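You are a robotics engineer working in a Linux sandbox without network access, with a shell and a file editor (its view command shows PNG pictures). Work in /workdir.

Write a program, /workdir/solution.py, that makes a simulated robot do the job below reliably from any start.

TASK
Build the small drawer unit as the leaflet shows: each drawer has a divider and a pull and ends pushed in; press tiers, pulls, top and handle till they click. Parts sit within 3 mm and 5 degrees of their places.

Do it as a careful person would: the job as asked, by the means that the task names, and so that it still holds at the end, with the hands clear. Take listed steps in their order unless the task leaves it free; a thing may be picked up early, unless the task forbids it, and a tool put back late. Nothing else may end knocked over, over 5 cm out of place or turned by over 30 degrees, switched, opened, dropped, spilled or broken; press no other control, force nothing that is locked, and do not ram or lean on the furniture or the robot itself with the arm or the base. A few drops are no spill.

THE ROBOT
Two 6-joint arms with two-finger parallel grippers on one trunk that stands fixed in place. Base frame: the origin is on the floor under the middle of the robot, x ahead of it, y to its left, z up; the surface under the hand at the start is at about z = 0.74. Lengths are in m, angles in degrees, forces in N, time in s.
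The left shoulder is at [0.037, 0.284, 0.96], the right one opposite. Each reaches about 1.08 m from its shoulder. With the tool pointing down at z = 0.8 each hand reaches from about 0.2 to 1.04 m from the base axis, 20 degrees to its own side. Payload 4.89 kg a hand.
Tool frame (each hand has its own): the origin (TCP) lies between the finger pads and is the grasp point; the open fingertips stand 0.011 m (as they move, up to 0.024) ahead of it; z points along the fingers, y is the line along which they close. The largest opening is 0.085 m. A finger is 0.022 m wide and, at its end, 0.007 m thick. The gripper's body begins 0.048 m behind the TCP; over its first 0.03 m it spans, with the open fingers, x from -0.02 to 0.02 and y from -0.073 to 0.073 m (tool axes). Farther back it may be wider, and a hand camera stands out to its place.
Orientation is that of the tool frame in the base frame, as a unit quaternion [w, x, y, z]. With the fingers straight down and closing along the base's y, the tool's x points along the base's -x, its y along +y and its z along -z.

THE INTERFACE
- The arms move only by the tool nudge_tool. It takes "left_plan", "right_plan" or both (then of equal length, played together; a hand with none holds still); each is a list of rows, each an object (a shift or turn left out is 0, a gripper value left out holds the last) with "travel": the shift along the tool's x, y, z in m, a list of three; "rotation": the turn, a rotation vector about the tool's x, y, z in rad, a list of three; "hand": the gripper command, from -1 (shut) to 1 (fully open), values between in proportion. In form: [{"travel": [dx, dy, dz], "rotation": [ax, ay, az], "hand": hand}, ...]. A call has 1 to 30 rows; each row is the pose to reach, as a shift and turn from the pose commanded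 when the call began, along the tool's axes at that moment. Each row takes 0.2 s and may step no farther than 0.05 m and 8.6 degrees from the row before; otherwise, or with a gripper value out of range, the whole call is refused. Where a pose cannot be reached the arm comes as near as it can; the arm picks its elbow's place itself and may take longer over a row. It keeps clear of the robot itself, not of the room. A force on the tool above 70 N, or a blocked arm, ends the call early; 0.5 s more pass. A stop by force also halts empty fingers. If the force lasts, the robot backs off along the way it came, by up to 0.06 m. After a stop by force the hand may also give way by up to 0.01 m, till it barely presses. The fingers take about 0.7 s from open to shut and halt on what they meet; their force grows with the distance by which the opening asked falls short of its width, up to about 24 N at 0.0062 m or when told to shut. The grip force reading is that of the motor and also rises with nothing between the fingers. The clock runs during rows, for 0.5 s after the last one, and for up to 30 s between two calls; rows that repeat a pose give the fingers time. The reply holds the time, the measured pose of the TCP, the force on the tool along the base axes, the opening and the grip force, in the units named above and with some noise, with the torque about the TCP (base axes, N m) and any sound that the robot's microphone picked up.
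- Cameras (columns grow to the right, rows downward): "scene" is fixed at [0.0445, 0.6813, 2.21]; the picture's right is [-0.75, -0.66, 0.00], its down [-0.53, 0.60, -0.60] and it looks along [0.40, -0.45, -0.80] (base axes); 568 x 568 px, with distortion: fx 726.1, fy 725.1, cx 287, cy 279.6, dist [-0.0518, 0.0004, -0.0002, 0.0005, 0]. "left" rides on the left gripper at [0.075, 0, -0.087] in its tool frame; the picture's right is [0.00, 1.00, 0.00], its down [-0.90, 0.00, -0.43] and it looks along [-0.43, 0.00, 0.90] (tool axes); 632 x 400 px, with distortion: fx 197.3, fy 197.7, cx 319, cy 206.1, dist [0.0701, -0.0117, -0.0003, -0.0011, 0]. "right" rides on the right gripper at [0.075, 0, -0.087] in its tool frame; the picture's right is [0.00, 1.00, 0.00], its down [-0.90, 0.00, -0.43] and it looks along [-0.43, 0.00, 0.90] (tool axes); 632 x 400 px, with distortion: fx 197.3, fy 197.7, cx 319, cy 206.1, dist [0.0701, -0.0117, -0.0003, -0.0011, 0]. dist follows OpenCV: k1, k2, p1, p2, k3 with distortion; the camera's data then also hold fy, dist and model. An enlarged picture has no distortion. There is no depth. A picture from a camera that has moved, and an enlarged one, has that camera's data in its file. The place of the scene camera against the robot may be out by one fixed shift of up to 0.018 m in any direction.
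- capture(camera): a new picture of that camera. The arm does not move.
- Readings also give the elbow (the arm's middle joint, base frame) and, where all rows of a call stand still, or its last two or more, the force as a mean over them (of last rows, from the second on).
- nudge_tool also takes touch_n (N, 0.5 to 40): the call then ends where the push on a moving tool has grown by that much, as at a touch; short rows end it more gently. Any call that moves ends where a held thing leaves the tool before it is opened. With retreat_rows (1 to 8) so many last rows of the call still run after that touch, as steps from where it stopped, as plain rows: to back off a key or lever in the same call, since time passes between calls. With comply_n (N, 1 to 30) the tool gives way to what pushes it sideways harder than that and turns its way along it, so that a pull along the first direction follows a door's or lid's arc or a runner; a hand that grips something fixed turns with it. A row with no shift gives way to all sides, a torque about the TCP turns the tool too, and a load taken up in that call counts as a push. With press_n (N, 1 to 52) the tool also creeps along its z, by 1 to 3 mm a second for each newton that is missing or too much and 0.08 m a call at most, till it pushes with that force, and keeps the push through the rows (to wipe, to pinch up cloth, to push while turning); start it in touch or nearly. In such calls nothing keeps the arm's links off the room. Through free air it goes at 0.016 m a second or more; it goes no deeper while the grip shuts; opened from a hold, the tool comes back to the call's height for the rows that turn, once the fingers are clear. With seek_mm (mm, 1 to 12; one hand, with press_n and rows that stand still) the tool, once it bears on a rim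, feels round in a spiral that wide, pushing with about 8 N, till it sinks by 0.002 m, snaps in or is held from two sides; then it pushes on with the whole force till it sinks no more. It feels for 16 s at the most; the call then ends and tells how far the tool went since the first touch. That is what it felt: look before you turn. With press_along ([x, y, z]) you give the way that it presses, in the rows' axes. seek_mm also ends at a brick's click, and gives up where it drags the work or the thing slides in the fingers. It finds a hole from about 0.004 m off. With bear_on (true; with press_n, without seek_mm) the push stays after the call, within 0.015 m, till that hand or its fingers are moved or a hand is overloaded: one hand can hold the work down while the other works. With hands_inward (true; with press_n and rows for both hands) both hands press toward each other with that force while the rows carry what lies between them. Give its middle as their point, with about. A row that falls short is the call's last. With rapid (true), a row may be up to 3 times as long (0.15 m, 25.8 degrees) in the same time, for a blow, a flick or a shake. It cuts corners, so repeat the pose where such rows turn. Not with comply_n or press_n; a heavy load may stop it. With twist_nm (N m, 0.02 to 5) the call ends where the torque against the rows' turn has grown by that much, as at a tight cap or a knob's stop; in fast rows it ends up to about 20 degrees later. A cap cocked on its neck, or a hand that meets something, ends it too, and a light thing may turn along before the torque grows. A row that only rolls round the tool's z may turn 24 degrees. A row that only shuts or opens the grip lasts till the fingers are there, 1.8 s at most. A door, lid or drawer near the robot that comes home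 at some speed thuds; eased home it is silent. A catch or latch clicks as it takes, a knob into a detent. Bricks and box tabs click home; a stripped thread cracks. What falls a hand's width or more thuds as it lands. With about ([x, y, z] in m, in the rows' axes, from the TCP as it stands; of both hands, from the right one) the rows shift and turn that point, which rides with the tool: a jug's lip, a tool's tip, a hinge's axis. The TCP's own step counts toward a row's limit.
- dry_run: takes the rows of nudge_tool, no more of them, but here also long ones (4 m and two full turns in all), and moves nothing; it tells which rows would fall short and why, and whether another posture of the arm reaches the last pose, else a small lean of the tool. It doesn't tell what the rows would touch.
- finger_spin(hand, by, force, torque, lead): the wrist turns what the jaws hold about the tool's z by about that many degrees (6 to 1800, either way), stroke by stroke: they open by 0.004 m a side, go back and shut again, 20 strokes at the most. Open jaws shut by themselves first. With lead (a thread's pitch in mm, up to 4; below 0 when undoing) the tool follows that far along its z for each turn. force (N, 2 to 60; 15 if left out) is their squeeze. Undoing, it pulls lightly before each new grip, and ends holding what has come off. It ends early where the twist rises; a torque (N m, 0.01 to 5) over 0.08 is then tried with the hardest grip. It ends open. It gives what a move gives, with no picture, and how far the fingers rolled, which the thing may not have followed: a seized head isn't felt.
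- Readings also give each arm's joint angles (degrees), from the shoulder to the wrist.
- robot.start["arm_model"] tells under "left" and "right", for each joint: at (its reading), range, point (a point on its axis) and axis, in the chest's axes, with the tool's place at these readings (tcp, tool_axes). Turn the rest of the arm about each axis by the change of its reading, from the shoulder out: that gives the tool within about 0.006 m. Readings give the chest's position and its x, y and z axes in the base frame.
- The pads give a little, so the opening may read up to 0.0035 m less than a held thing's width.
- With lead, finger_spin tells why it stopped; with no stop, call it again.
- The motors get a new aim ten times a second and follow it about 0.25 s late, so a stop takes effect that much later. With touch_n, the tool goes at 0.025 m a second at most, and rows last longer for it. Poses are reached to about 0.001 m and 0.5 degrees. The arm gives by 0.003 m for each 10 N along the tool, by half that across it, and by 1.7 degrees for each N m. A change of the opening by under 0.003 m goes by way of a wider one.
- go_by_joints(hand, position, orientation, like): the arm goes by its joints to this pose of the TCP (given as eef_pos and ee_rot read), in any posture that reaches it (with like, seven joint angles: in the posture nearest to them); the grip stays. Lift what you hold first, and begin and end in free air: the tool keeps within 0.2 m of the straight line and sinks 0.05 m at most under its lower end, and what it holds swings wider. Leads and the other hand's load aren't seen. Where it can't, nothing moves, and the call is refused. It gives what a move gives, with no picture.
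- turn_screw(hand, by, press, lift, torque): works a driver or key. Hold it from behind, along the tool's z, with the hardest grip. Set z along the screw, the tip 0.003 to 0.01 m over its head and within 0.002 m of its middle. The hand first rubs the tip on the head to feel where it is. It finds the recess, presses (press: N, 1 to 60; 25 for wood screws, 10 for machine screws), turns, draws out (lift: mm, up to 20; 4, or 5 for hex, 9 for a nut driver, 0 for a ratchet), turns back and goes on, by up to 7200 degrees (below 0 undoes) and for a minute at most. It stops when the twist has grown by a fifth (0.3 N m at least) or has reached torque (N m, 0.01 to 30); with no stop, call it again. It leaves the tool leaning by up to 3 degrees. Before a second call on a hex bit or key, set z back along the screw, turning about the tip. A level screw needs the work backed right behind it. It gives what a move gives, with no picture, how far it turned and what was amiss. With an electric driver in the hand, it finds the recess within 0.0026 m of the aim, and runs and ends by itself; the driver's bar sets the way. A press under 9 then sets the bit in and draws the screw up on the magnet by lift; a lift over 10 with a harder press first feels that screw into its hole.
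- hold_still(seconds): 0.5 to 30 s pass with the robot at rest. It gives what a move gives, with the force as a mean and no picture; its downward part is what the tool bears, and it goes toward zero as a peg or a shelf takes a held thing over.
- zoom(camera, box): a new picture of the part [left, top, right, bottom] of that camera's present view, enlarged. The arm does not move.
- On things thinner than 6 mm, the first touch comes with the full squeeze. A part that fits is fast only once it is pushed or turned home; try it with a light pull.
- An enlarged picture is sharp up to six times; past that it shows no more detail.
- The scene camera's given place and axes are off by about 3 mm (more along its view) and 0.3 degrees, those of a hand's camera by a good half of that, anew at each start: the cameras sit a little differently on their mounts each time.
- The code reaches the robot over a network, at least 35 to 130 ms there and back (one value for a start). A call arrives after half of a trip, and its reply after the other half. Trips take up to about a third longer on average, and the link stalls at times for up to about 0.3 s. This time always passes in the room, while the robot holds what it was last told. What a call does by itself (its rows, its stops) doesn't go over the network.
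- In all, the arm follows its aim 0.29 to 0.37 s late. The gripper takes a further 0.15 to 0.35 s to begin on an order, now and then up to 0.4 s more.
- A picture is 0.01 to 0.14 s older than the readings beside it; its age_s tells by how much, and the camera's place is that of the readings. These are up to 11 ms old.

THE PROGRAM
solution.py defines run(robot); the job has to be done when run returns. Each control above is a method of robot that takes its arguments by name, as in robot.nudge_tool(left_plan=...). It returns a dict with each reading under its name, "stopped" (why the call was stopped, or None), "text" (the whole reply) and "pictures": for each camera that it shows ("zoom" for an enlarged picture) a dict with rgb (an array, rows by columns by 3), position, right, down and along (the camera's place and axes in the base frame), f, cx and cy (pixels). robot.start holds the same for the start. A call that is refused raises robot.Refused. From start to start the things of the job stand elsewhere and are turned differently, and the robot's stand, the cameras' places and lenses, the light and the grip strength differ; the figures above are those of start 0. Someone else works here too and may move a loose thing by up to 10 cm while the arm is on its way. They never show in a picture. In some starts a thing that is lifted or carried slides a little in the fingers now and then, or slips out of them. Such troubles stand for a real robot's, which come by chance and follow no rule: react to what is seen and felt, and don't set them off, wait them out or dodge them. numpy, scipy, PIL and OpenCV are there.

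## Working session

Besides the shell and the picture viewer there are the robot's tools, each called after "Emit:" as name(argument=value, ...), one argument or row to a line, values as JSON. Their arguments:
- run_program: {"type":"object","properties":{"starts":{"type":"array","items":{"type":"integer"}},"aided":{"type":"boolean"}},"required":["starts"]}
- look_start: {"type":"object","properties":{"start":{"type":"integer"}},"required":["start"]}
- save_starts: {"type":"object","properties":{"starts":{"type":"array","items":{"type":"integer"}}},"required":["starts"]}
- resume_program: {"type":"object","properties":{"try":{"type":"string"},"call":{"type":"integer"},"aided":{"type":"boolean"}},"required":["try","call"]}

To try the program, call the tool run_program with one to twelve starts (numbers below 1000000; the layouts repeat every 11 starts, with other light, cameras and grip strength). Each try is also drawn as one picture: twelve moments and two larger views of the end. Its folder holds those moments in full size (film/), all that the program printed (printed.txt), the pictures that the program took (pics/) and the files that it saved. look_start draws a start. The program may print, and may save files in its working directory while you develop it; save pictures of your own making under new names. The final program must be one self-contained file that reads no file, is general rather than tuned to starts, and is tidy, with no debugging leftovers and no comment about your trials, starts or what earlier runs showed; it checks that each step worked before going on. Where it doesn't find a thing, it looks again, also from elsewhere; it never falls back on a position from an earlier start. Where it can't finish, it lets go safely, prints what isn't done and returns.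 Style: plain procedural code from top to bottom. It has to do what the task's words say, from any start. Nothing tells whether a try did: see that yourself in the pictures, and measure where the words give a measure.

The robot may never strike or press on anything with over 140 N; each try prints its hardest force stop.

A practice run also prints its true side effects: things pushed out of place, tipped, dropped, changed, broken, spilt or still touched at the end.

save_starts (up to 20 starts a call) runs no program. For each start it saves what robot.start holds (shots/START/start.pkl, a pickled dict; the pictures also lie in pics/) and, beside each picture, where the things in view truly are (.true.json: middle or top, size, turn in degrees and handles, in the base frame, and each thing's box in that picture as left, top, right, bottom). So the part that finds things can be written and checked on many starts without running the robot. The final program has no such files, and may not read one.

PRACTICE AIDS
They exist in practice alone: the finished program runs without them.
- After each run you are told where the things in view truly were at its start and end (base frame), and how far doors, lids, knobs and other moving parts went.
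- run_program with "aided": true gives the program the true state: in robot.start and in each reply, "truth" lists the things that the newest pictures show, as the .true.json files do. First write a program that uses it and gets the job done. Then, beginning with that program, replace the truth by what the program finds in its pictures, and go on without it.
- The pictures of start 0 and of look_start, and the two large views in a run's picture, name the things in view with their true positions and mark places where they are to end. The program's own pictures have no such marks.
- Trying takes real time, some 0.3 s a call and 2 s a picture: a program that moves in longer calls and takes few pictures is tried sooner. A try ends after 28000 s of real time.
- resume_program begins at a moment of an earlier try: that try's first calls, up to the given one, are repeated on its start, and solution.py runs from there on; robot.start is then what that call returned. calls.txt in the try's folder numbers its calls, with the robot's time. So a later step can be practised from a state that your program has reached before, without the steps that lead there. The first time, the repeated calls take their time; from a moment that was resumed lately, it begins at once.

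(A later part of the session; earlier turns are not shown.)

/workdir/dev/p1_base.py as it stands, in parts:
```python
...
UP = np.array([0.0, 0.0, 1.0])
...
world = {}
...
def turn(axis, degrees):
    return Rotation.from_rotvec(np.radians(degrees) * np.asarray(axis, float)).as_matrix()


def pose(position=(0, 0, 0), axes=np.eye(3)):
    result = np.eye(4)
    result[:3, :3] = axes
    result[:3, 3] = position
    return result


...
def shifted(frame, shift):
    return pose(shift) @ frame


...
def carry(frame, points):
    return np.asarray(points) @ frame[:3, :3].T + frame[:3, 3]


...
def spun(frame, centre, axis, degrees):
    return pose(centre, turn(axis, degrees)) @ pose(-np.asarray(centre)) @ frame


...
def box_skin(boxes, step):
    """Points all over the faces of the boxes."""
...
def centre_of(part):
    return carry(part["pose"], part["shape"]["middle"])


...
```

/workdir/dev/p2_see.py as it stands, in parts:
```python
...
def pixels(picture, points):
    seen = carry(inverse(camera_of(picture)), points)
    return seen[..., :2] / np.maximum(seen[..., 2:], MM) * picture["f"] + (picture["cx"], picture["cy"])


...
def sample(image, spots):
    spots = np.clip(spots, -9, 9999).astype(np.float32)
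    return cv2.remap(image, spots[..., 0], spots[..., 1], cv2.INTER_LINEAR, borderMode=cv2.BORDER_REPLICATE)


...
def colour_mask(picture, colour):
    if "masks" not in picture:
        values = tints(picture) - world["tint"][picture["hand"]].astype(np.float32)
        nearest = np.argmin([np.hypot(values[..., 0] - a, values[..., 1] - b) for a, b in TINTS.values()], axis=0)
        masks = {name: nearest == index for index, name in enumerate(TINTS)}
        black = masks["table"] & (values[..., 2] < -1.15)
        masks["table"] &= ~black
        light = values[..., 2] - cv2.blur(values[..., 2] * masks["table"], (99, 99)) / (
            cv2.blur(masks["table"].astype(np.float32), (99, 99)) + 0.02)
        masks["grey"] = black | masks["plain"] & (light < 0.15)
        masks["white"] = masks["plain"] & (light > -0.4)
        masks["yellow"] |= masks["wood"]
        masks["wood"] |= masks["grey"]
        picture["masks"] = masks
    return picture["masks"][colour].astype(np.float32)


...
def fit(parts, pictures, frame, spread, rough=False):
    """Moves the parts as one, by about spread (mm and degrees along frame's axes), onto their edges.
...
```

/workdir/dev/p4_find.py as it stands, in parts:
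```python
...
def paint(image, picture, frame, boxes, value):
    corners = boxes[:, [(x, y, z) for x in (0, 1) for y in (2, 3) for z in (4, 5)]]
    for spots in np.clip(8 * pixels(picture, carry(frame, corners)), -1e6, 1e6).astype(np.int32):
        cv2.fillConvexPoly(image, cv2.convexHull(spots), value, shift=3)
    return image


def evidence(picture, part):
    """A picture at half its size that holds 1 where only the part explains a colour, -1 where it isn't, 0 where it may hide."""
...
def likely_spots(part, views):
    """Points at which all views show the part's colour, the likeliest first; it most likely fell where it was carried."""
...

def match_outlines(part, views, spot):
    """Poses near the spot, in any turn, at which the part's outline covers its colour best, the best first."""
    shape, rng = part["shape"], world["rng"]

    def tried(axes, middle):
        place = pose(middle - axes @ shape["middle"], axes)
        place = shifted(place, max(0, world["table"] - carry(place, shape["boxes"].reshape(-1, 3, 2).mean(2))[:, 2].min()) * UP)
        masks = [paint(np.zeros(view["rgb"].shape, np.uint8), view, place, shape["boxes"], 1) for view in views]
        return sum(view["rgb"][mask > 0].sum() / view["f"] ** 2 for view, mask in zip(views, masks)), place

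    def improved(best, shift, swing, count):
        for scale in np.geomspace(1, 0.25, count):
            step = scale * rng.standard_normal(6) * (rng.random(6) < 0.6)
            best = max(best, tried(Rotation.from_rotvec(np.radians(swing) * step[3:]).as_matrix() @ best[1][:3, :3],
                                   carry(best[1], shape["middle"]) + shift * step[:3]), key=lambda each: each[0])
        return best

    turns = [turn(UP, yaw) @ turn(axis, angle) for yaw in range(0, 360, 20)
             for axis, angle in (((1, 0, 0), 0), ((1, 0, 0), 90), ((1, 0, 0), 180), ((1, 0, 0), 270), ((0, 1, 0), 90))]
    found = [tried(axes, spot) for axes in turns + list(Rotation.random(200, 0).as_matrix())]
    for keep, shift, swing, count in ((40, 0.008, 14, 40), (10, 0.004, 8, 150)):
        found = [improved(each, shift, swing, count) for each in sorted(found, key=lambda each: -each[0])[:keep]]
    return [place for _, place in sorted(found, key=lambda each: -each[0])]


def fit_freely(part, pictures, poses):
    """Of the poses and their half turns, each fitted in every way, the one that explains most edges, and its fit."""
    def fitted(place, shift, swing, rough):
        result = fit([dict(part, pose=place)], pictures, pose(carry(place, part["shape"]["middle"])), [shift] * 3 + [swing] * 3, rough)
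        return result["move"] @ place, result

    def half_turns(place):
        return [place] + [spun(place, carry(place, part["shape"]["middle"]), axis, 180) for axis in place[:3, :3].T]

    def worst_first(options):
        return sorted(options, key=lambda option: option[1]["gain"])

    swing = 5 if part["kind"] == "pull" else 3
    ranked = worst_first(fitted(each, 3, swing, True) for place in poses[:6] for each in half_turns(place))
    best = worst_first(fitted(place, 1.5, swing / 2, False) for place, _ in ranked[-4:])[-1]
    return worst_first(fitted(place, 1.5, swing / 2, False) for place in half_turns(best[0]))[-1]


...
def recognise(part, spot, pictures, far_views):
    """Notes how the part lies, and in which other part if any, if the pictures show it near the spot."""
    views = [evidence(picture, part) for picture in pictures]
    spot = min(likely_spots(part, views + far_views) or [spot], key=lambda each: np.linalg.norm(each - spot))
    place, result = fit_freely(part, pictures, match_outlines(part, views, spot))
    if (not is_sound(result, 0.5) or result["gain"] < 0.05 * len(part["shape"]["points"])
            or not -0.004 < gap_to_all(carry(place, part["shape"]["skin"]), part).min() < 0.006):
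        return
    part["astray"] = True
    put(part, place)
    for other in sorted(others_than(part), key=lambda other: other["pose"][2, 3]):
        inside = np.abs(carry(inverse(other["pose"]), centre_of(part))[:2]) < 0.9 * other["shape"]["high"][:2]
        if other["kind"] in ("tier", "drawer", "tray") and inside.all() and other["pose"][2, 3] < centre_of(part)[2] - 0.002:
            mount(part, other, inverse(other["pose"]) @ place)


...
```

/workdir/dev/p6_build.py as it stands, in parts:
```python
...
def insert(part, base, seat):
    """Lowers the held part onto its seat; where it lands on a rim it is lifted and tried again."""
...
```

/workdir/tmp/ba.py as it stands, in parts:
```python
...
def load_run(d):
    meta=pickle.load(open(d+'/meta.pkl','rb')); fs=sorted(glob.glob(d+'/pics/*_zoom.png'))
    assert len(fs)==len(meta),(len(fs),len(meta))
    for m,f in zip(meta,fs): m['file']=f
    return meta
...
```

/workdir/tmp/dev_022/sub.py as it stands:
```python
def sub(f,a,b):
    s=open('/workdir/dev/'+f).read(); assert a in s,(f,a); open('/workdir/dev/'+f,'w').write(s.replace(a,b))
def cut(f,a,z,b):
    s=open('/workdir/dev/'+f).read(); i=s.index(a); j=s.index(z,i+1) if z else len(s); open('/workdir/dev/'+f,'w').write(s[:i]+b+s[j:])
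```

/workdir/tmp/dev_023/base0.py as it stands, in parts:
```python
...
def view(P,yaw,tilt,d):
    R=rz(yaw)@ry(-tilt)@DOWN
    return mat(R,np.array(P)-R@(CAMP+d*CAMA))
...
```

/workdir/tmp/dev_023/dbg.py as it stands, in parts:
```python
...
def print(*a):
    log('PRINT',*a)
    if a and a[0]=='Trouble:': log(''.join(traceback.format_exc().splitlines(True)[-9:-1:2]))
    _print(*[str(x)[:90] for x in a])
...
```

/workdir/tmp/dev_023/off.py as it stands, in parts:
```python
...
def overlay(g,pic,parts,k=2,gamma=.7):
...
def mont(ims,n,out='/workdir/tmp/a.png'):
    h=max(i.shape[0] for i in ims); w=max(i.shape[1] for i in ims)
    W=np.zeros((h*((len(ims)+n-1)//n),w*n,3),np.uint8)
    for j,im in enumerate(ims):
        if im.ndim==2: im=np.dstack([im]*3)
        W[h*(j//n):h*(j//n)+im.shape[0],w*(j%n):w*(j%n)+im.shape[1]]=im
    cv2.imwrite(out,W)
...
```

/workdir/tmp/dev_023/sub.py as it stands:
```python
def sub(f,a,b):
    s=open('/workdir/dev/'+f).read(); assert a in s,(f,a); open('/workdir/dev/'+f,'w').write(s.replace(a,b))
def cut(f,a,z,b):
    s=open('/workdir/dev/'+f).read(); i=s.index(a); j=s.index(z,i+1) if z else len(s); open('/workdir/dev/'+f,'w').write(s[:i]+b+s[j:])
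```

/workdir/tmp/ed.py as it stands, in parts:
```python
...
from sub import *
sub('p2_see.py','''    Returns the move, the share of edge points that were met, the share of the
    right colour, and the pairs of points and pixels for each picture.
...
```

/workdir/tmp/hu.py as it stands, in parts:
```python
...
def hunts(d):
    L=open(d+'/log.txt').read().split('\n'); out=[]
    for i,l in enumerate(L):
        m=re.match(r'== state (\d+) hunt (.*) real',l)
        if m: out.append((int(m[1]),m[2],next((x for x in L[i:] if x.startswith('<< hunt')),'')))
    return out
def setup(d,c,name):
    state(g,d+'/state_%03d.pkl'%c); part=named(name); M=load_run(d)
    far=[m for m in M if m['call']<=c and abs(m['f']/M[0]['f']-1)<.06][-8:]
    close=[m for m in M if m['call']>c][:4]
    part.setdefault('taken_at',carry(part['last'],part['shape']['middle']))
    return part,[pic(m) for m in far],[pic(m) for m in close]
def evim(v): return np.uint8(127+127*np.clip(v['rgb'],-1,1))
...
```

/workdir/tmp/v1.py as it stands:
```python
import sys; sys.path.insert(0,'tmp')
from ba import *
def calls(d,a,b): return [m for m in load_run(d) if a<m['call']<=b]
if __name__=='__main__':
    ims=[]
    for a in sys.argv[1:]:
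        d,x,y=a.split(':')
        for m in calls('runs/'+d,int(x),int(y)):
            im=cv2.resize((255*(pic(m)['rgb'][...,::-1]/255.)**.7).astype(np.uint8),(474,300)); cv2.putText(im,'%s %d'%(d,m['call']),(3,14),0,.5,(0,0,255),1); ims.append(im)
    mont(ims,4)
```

```bash
cd /workdir && python - <<'E'
import sys; sys.path.insert(0,'dev')
from sub import *
sub('p2_see.py','''        masks["yellow"] |= masks["wood"]
''','''        masks["teal"] |= (values[..., 0] < -0.16) & (np.abs(values[..., 1] + 0.13) < 0.08)
        masks["yellow"] |= masks["wood"]
''')
E
python tmp/hu.py 023_start4:85,199,251 023_start6:119,212; cat > tmp/v3.py <<'E'
import sys; sys.path.insert(0,'tmp')
from hu import *
ims=[]
for a in sys.argv[1:]:
    d,c=a.split(':'); d='runs/'+d; c,name,_=next(h for h in hunts(d) if h[0]==int(c)); part,far,close=setup(d,c,name)
    ims+=[cv2.resize(np.dstack([evim(evidence(p,part))]*3)//2+cv2.pyrDown(p['rgb'][...,::-1])//2,(474,297)) for p in far]
mont(ims,4)
E
python tmp/v3.py 023_start4:85 023_start6:377
```

```text
runs/023_start4 85 pull 1 8 [[675.0, -45.0, 743.0]] TRUE', [('drawer pull', [671.0, -279.0, 752.0], [32.0, 24.0, 18.0])])
   e0.00 c0.00 gain 0/756 [675.  -40.  756.6] up [0. 0. 1.] gap -1.2
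   -> False None 13s
runs/023_start4 199 pull 1 8 [[735.0, 345.0, 743.0], [900.0, 540.0, 897.0], [670.0, 235.0, 743.0], [775.0, 15.0, 771.0]] TRUE', [('drawer pull', [834.0, -218.0, 752.0], [32.0, 24.0, 18.0])])
   e0.00 c0.00 gain 0/756 [735.  345.  742.6] up [0. 0. 1.] gap -6.0
   -> False None 12s
runs/023_start4 251 pull 1 8 [[635.0, 435.0, 743.0], [665.0, 405.0, 883.0], [685.0, -280.0, 743.0], [860.0, -30.0, 743.0]] e
   e0.00 c0.00 gain 0/756 [635.  435.  742.6] up [0. 0. 1.] gap -6.0
   -> False None 10s
runs/023_start6 119 pull 1 8 [[730.0, -295.0, 743.0]] TRUE', [('drawer pull', [727.0, -297.0, 752.0], [32.0, 24.0, 18.0])])
   e0.64 c0.75 gain 385/756 [ 727.2 -297.9  751.3] up [ 0. -0.  1.] gap 0.3
   -> True drawer 1 17s
runs/023_start6 212 pull 1 8 [[875.0, -180.0, 743.0]] TRUE', [('drawer pull', [868.0, -180.0, 749.0], [32.0, 24.0, 18.0])])
   e0.35 c0.77 gain -78/756 [ 876.1 -175.4  746.4] up [ 0.38 -0.24  0.9 ] gap -9.9
   -> False None 17s
```

View /workdir/tmp/a.png

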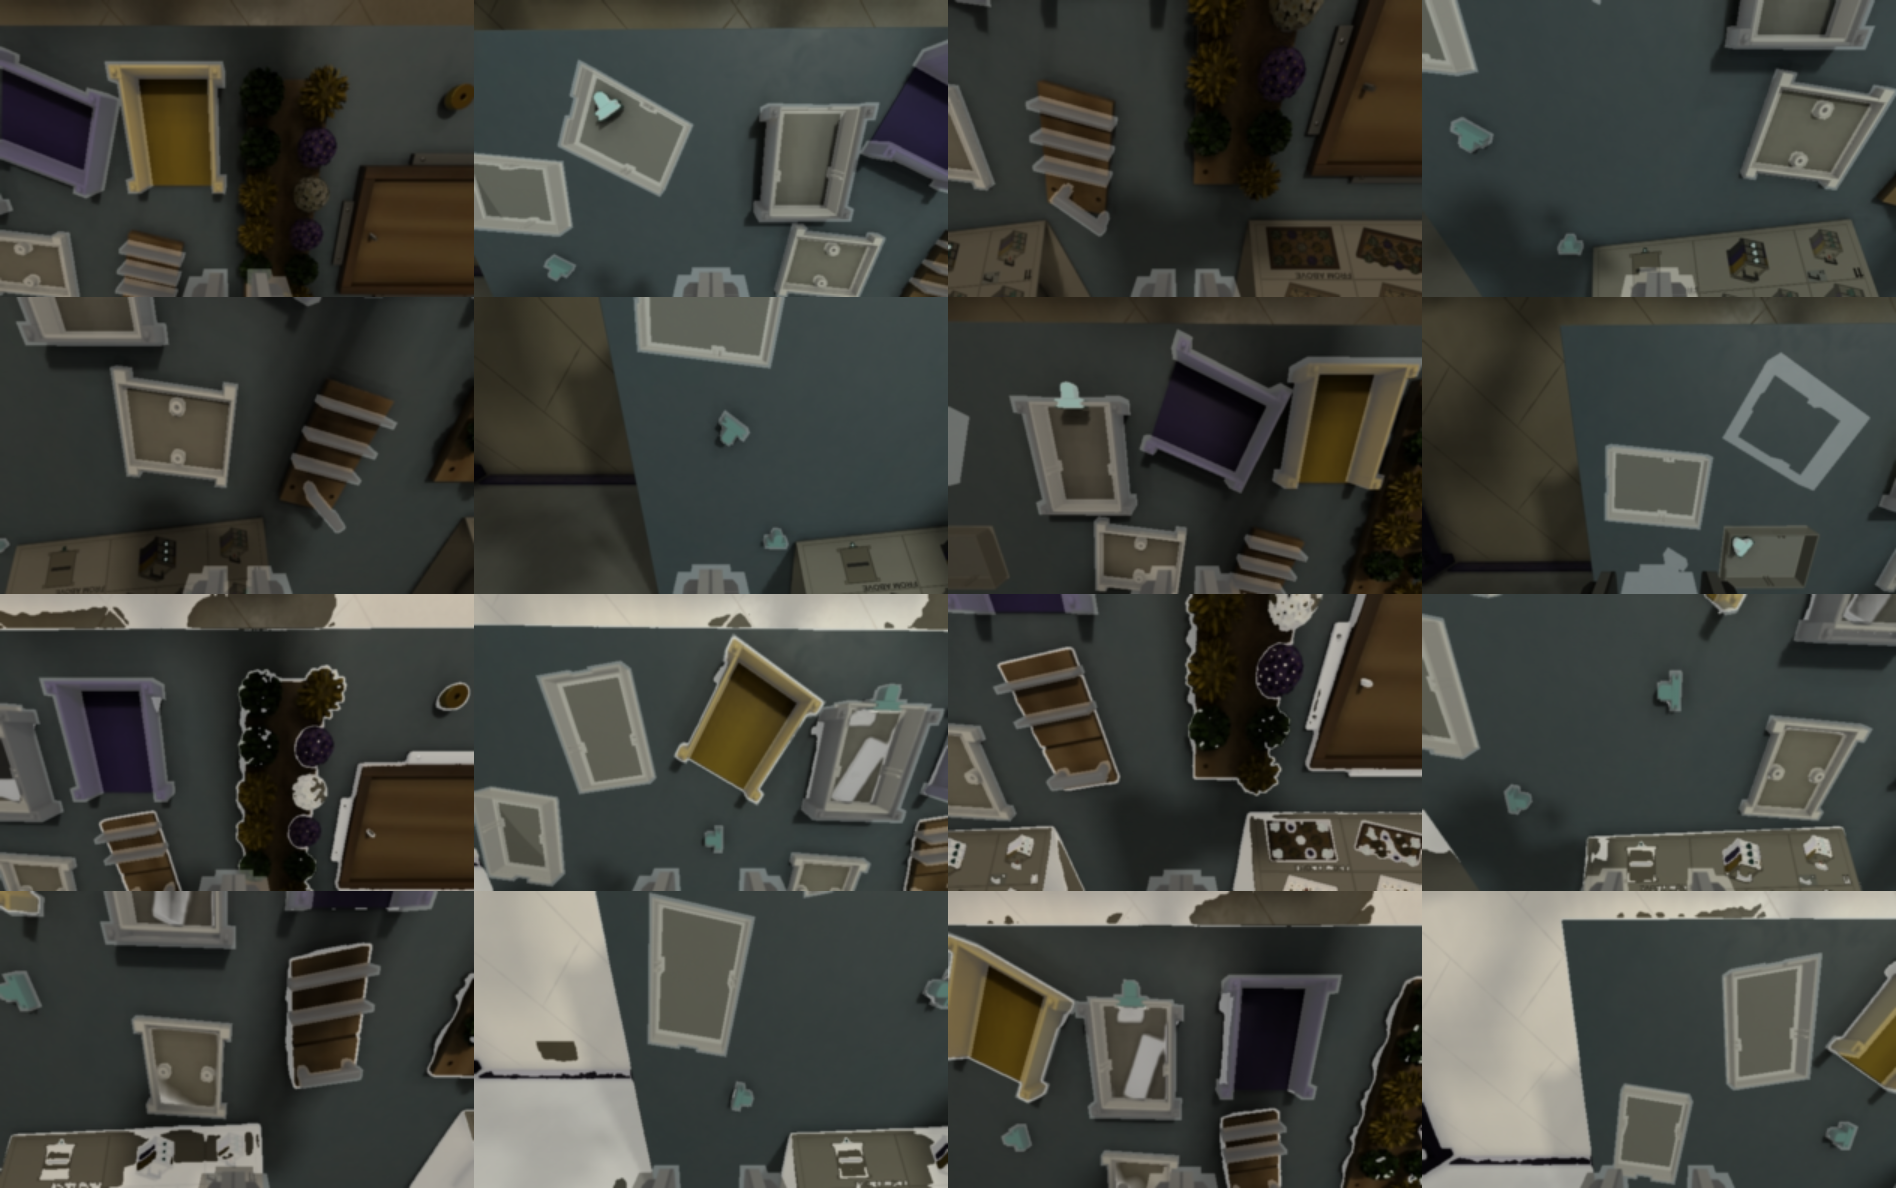

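```bash
cd /workdir && sed -i "s|fs=sorted(glob.glob(d+'/pics/\*_zoom.png'))|fs=sorted(glob.glob(d+'/pics/*_zoom.png'),key=lambda f:int(f.split('/')[-1].split('_')[0]))|" tmp/ba.py && cat > tmp/ed.py <<'E'
import sys; sys.path.insert(0,'dev')
from sub import *
cut('p4_find.py','def match_outlines(','def fit_freely(','''def match_outlines(part, views, spot):
    """Unlike poses near the spot, some level and some in any turn, at which the part's outline covers its colour well."""
    shape, rng = part["shape"], world["rng"]

    def tried(axes, middle):
        place = pose(middle - axes @ shape["middle"], axes)
        place = shifted(place, max(0, world["table"] - carry(place, shape["boxes"].reshape(-1, 3, 2).mean(2))[:, 2].min()) * UP)
        masks = [paint(np.zeros(view["rgb"].shape, np.uint8), view, place, shape["boxes"], 1) for view in views]
        return sum(view["rgb"][mask > 0].sum() / view["f"] ** 2 for view, mask in zip(views, masks)), place

    def improved(best, shift, swing, count):
        for scale in np.geomspace(1, 0.25, count):
            step = scale * rng.standard_normal(6) * (rng.random(6) < 0.6)
            best = max(best, tried(Rotation.from_rotvec(np.radians(swing) * step[3:]).as_matrix() @ best[1][:3, :3],
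                                   carry(best[1], shape["middle"]) + shift * step[:3]), key=lambda each: each[0])
        return best

    level = [turn(UP, yaw) @ turn(axis, angle) for yaw in range(0, 360, 20)
             for axis, angle in (((1, 0, 0), 0), ((1, 0, 0), 90), ((1, 0, 0), 180), ((1, 0, 0), 270), ((0, 1, 0), 90))]
    found = []
    for turns, freedom in ((level, UP), (Rotation.random(300, 0).as_matrix(), np.ones(3))):
        pool, unlike = sorted((tried(axes, spot) for axes in turns), key=lambda each: -each[0]), []
        for each in sorted((improved(each, 0.008, 14 * freedom, 40) for each in pool[:30]), key=lambda each: -each[0]):
            if all(np.abs((each[1] * other[1])[:3, :3].sum(0)).min() < 0.95 for other in unlike):
                unlike.append(each)
        found += [improved(each, 0.004, 6 * freedom, 120)[1] for each in unlike[:5]]
    return found


''')
sub('p4_find.py','for place in poses[:6] for each','for place in poses for each')
E
python tmp/ed.py; python tmp/hu.py 023_start4:85,124,162,251 023_start6:119,212,305
```

```text
runs/023_start4 85 pull 1 8 [[670.0, -275.0, 743.0]] TRUE', [('drawer pull', [671.0, -279.0, 752.0], [32.0, 24.0, 18.0])])
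   e0.80 c0.81 gain 582/756 [ 671.2 -279.   752.2] up [-0.  0.  1.] gap 1.2
   -> True drawer 3 21s
runs/023_start4 124 pull 1 8 [[735.0, -275.0, 743.0]] TRUE', [('drawer pull', [732.0, -277.0, 752.0], [32.0, 24.0, 18.0])])
   e0.37 c0.76 gain -46/756 [ 731.5 -274.8  750.4] up [ 0.22  0.53 -0.82] gap -3.3
   -> False None 19s
runs/023_start4 162 pull 1 8 [[820.0, -275.0, 743.0]] TRUE', [('drawer pull', [820.0, -276.0, 752.0], [32.0, 24.0, 18.0])])
   e0.74 c0.79 gain 457/756 [ 820.7 -274.9  752. ] up [ 0.   -0.01  1.  ] gap 0.9
   -> True drawer 3 20s
runs/023_start4 251 pull 1 8 [[700.0, -245.0, 743.0]] e
   e0.46 c0.62 gain 83/756 [ 700.1 -249.8  749.3] up [ 0.02  0.33 -0.94] gap -2.3
   -> False None 19s
runs/023_start6 119 pull 1 8 [[730.0, -295.0, 743.0]] TRUE', [('drawer pull', [727.0, -297.0, 752.0], [32.0, 24.0, 18.0])])
   e0.64 c0.75 gain 386/756 [ 727.2 -297.9  751.4] up [ 0. -0.  1.] gap 0.3
   -> True drawer 1 20s
runs/023_start6 212 pull 1 8 [[875.0, -180.0, 743.0]] TRUE', [('drawer pull', [868.0, -180.0, 749.0], [32.0, 24.0, 18.0])])
   e0.30 c0.83 gain -140/756 [ 871.  -177.2  748.8] up [0.02 0.02 1.  ] gap -0.2
   -> False None 15s
runs/023_start6 305 pull 1 8 [[875.0, -180.0, 743.0]] TRUE', [('drawer pull', [869.0, -178.0, 749.0], [32.0, 24.0, 18.0])])
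   e0.59 c0.87 gain 322/756 [ 869.9 -178.2  748.5] up [ 0.   -0.01 -1.  ] gap -0.2
   -> True None 13s
```

```bash
cd /workdir && cat > tmp/ed.py <<'E'
import sys; sys.path.insert(0,'dev')
from sub import *
cut('p4_find.py','def match_outlines(','def fit_freely(','''def match_colour(part, views, spot):
    """Unlike poses near the spot, some level and some in any turn, at which all views show the part's colour all over it."""
    shape, rng = part["shape"], world["rng"]
    points = rng.permutation(box_skin(shape["boxes"], 0.004))[:90] - shape["middle"]

    def scores(axes, middles):
        clouds = middles[:, None] + points @ axes.transpose(0, 2, 1)
        return (sum(sample(view["rgb"], pixels(view, clouds)).mean(1) for view in views)
                - 100 * np.maximum(0, world["table"] - clouds[..., 2].min(1)))

    level = [turn(UP, yaw) @ turn(axis, angle) for yaw in range(0, 360, 6)
             for axis, angle in (((1, 0, 0), 0), ((1, 0, 0), 90), ((1, 0, 0), 180), ((1, 0, 0), 270), ((0, 1, 0), 90))]
    found = []
    for axes, freedom in ((np.array(level), UP), (Rotation.random(900, 0).as_matrix(), np.ones(3))):
        middles, best = np.tile(spot, (len(axes), 1)), np.full(len(axes), -np.inf)
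        for scale in np.geomspace(1, 0.1, 130):
            steps = scale * rng.standard_normal((len(axes), 6)) * (rng.random((len(axes), 6)) < 0.5)
            turned = Rotation.from_rotvec(0.25 * freedom * steps[:, 3:]).as_matrix() @ axes
            moved = middles + (0.005 + 0.06 * shape["high"][0]) * steps[:, :3]
            tried = scores(turned, moved)
            better = tried > best
            axes[better], middles[better], best[better] = turned[better], moved[better], tried[better]
            keep = np.argsort(-best)[:max(100, int(0.98 * len(axes)))]
            axes, middles, best = axes[keep], middles[keep], best[keep]
        unlike = []
        for each, middle in zip(axes, middles):
            if all(np.abs((each * other[:3, :3]).sum(0)).min() < 0.97 for other in unlike):
                unlike.append(pose(middle - each @ shape["middle"], each))
        found += unlike[:5]
    return found


''')
sub('p4_find.py','match_outlines(part, views, spot))','match_colour(part, views, spot))')
E
python tmp/ed.py; python tmp/hu.py 023_start4:85,124,162,251 023_start6:119,212,305 023_start1:56,99 023_start3:135,190
```

```text
runs/023_start4 85 pull 1 8 [[670.0, -275.0, 743.0]] TRUE', [('drawer pull', [671.0, -279.0, 752.0], [32.0, 24.0, 18.0])])
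   e0.80 c0.81 gain 581/756 [ 671.2 -279.   752.2] up [0. 0. 1.] gap 1.2
   -> True drawer 3 15s
runs/023_start4 124 pull 1 8 [[735.0, -275.0, 743.0]] TRUE', [('drawer pull', [732.0, -277.0, 752.0], [32.0, 24.0, 18.0])])
   e0.75 c0.79 gain 493/756 [ 732.7 -276.2  751.9] up [0.   0.01 1.  ] gap 0.9
   -> True drawer 3 15s
runs/023_start4 162 pull 1 8 [[820.0, -275.0, 743.0]] TRUE', [('drawer pull', [820.0, -276.0, 752.0], [32.0, 24.0, 18.0])])
   e0.74 c0.79 gain 460/756 [ 820.7 -275.   752. ] up [ 0.   -0.01  1.  ] gap 1.0
   -> True drawer 3 16s
runs/023_start4 251 pull 1 8 [[700.0, -245.0, 743.0]] e
   e0.78 c0.76 gain 564/756 [ 700.9 -248.2  751.9] up [ 0.   -0.01  1.  ] gap 0.8
   -> True drawer 3 15s
runs/023_start6 119 pull 1 8 [[730.0, -295.0, 743.0]] TRUE', [('drawer pull', [727.0, -297.0, 752.0], [32.0, 24.0, 18.0])])
   e0.64 c0.75 gain 384/756 [ 727.2 -297.8  751.3] up [0. 0. 1.] gap 0.3
   -> True drawer 1 16s
runs/023_start6 212 pull 1 8 [[875.0, -180.0, 743.0]] TRUE', [('drawer pull', [868.0, -180.0, 749.0], [32.0, 24.0, 18.0])])
   e0.59 c0.87 gain 326/756 [ 869.  -179.6  748.8] up [ 0.   -0.01 -1.  ] gap 0.1
   -> True None 14s
runs/023_start6 305 pull 1 8 [[875.0, -180.0, 743.0]] TRUE', [('drawer pull', [869.0, -178.0, 749.0], [32.0, 24.0, 18.0])])
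   e0.59 c0.87 gain 323/756 [ 869.9 -178.2  748.5] up [ 0.   -0.01 -1.  ] gap -0.2
   -> True None 13s
runs/023_start1 56 grey tier 8 [[840.0, -80.0, 785.0], [950.0, -95.0, 743.0], [610.0, -40.0, 785.0], [1085.0, 440.0, 813.0]] TRUE', [('grey tier', [879.0, -97.0, 765.0], [116.0, 130.0, 50.0])])
   e0.70 c0.88 gain 893/1246 [879.3 -96.8 764.1] up [-0.  0.  1.] gap -0.5
   -> True None 17s
runs/023_start1 99 drawer 3 8 [[850.0, -170.0, 750.0], [945.0, -200.0, 743.0], [1020.0, -270.0, 813.0], [1015.0, -70.0, 820.0]] TRUE', [('frosted drawer', [883.0, -189.0, 758.0], [90.0, 126.0, 36.0]
   e0.73 c0.99 gain 678/1084 [ 883.5 -188.9  757.6] up [ 0. -0.  1.] gap -0.1
   -> True None 16s
runs/023_start3 135 purple tier 8 [[705.0, 190.0, 742.0], [690.0, 300.0, 777.0], [795.0, 255.0, 763.0], [600.0, 225.0, 742.0]] TRUE', [('purple tier', [706.0, 216.0, 765.0], [116.0, 130.0, 50.0])])
   e0.73 c0.86 gain 878/1246 [706.8 216.2 763.5] up [0. 0. 1.] gap -0.7
   -> True None 20s
runs/023_start3 190 drawer 3 8 [[795.0, -240.0, 742.0], [1020.0, -145.0, 833.0], [765.0, -335.0, 756.0], [995.0, -45.0, 889.0]] TRUE', [('frosted drawer', [790.0, -259.0, 758.0], [90.0, 126.0, 36.0]
   e0.76 c0.95 gain 757/1084 [ 789.6 -258.4  757.6] up [-0.  0.  1.] gap 0.6
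   -> True None 15s
```

```bash
cd /workdir && cat > tmp/v4.py <<'E'
import sys; sys.path.insert(0,'tmp')
from hu import *
ims=[]
for a in sys.argv[1:]:
    d,c=a.split(':'); d='runs/'+d; c,name,_=next(h for h in hunts(d) if h[0]==int(c)); part,far,close=setup(d,c,name)
    fv=[evidence(p,part) for p in far]; recognise(part,likely_spots(part,fv)[0],close,fv); T=part['pose']
    for P in (T,spun(T,centre_of(part),T[:3,1],180)):
        r=fit([dict(part,pose=P)],close,pose(centre_of(part)),[1]*3+[2]*3); P=r['move']@P; print(a,np.round(P[2,:3],2),{k:round(r[k],2) for k in('edges','gain','colour')},[round(fit([dict(part,pose=P)],[p],P,[.2]*6)['gain']) for p in close])
        for p in close:
            im=overlay(g,p,[dict(part,pose=P)],3); u,v=(3*pixels(p,centre_of(part))).astype(int); ims.append(im[max(0,v-160):v+160,max(0,u-200):u+200])
mont(ims,4)
E
python tmp/v4.py 023_start6:119 023_start4:85
```

```text
023_start6:119 [ 0. -0.  1.] {'edges': 0.63, 'gain': 372.9, 'colour': 0.75} [106, 123, 99, 60]
023_start6:119 [ 0. -0. -1.] {'edges': 0.61, 'gain': 378.37, 'colour': 0.72} [99, 144, 90, 62]
023_start4:85 [0. 0. 1.] {'edges': 0.8, 'gain': 579.98, 'colour': 0.82} [146, 103, 189, 140]
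023_start4:85 [-0.    0.01 -1.  ] {'edges': 0.72, 'gain': 508.65, 'colour': 0.8} [126, 76, 185, 123]
```

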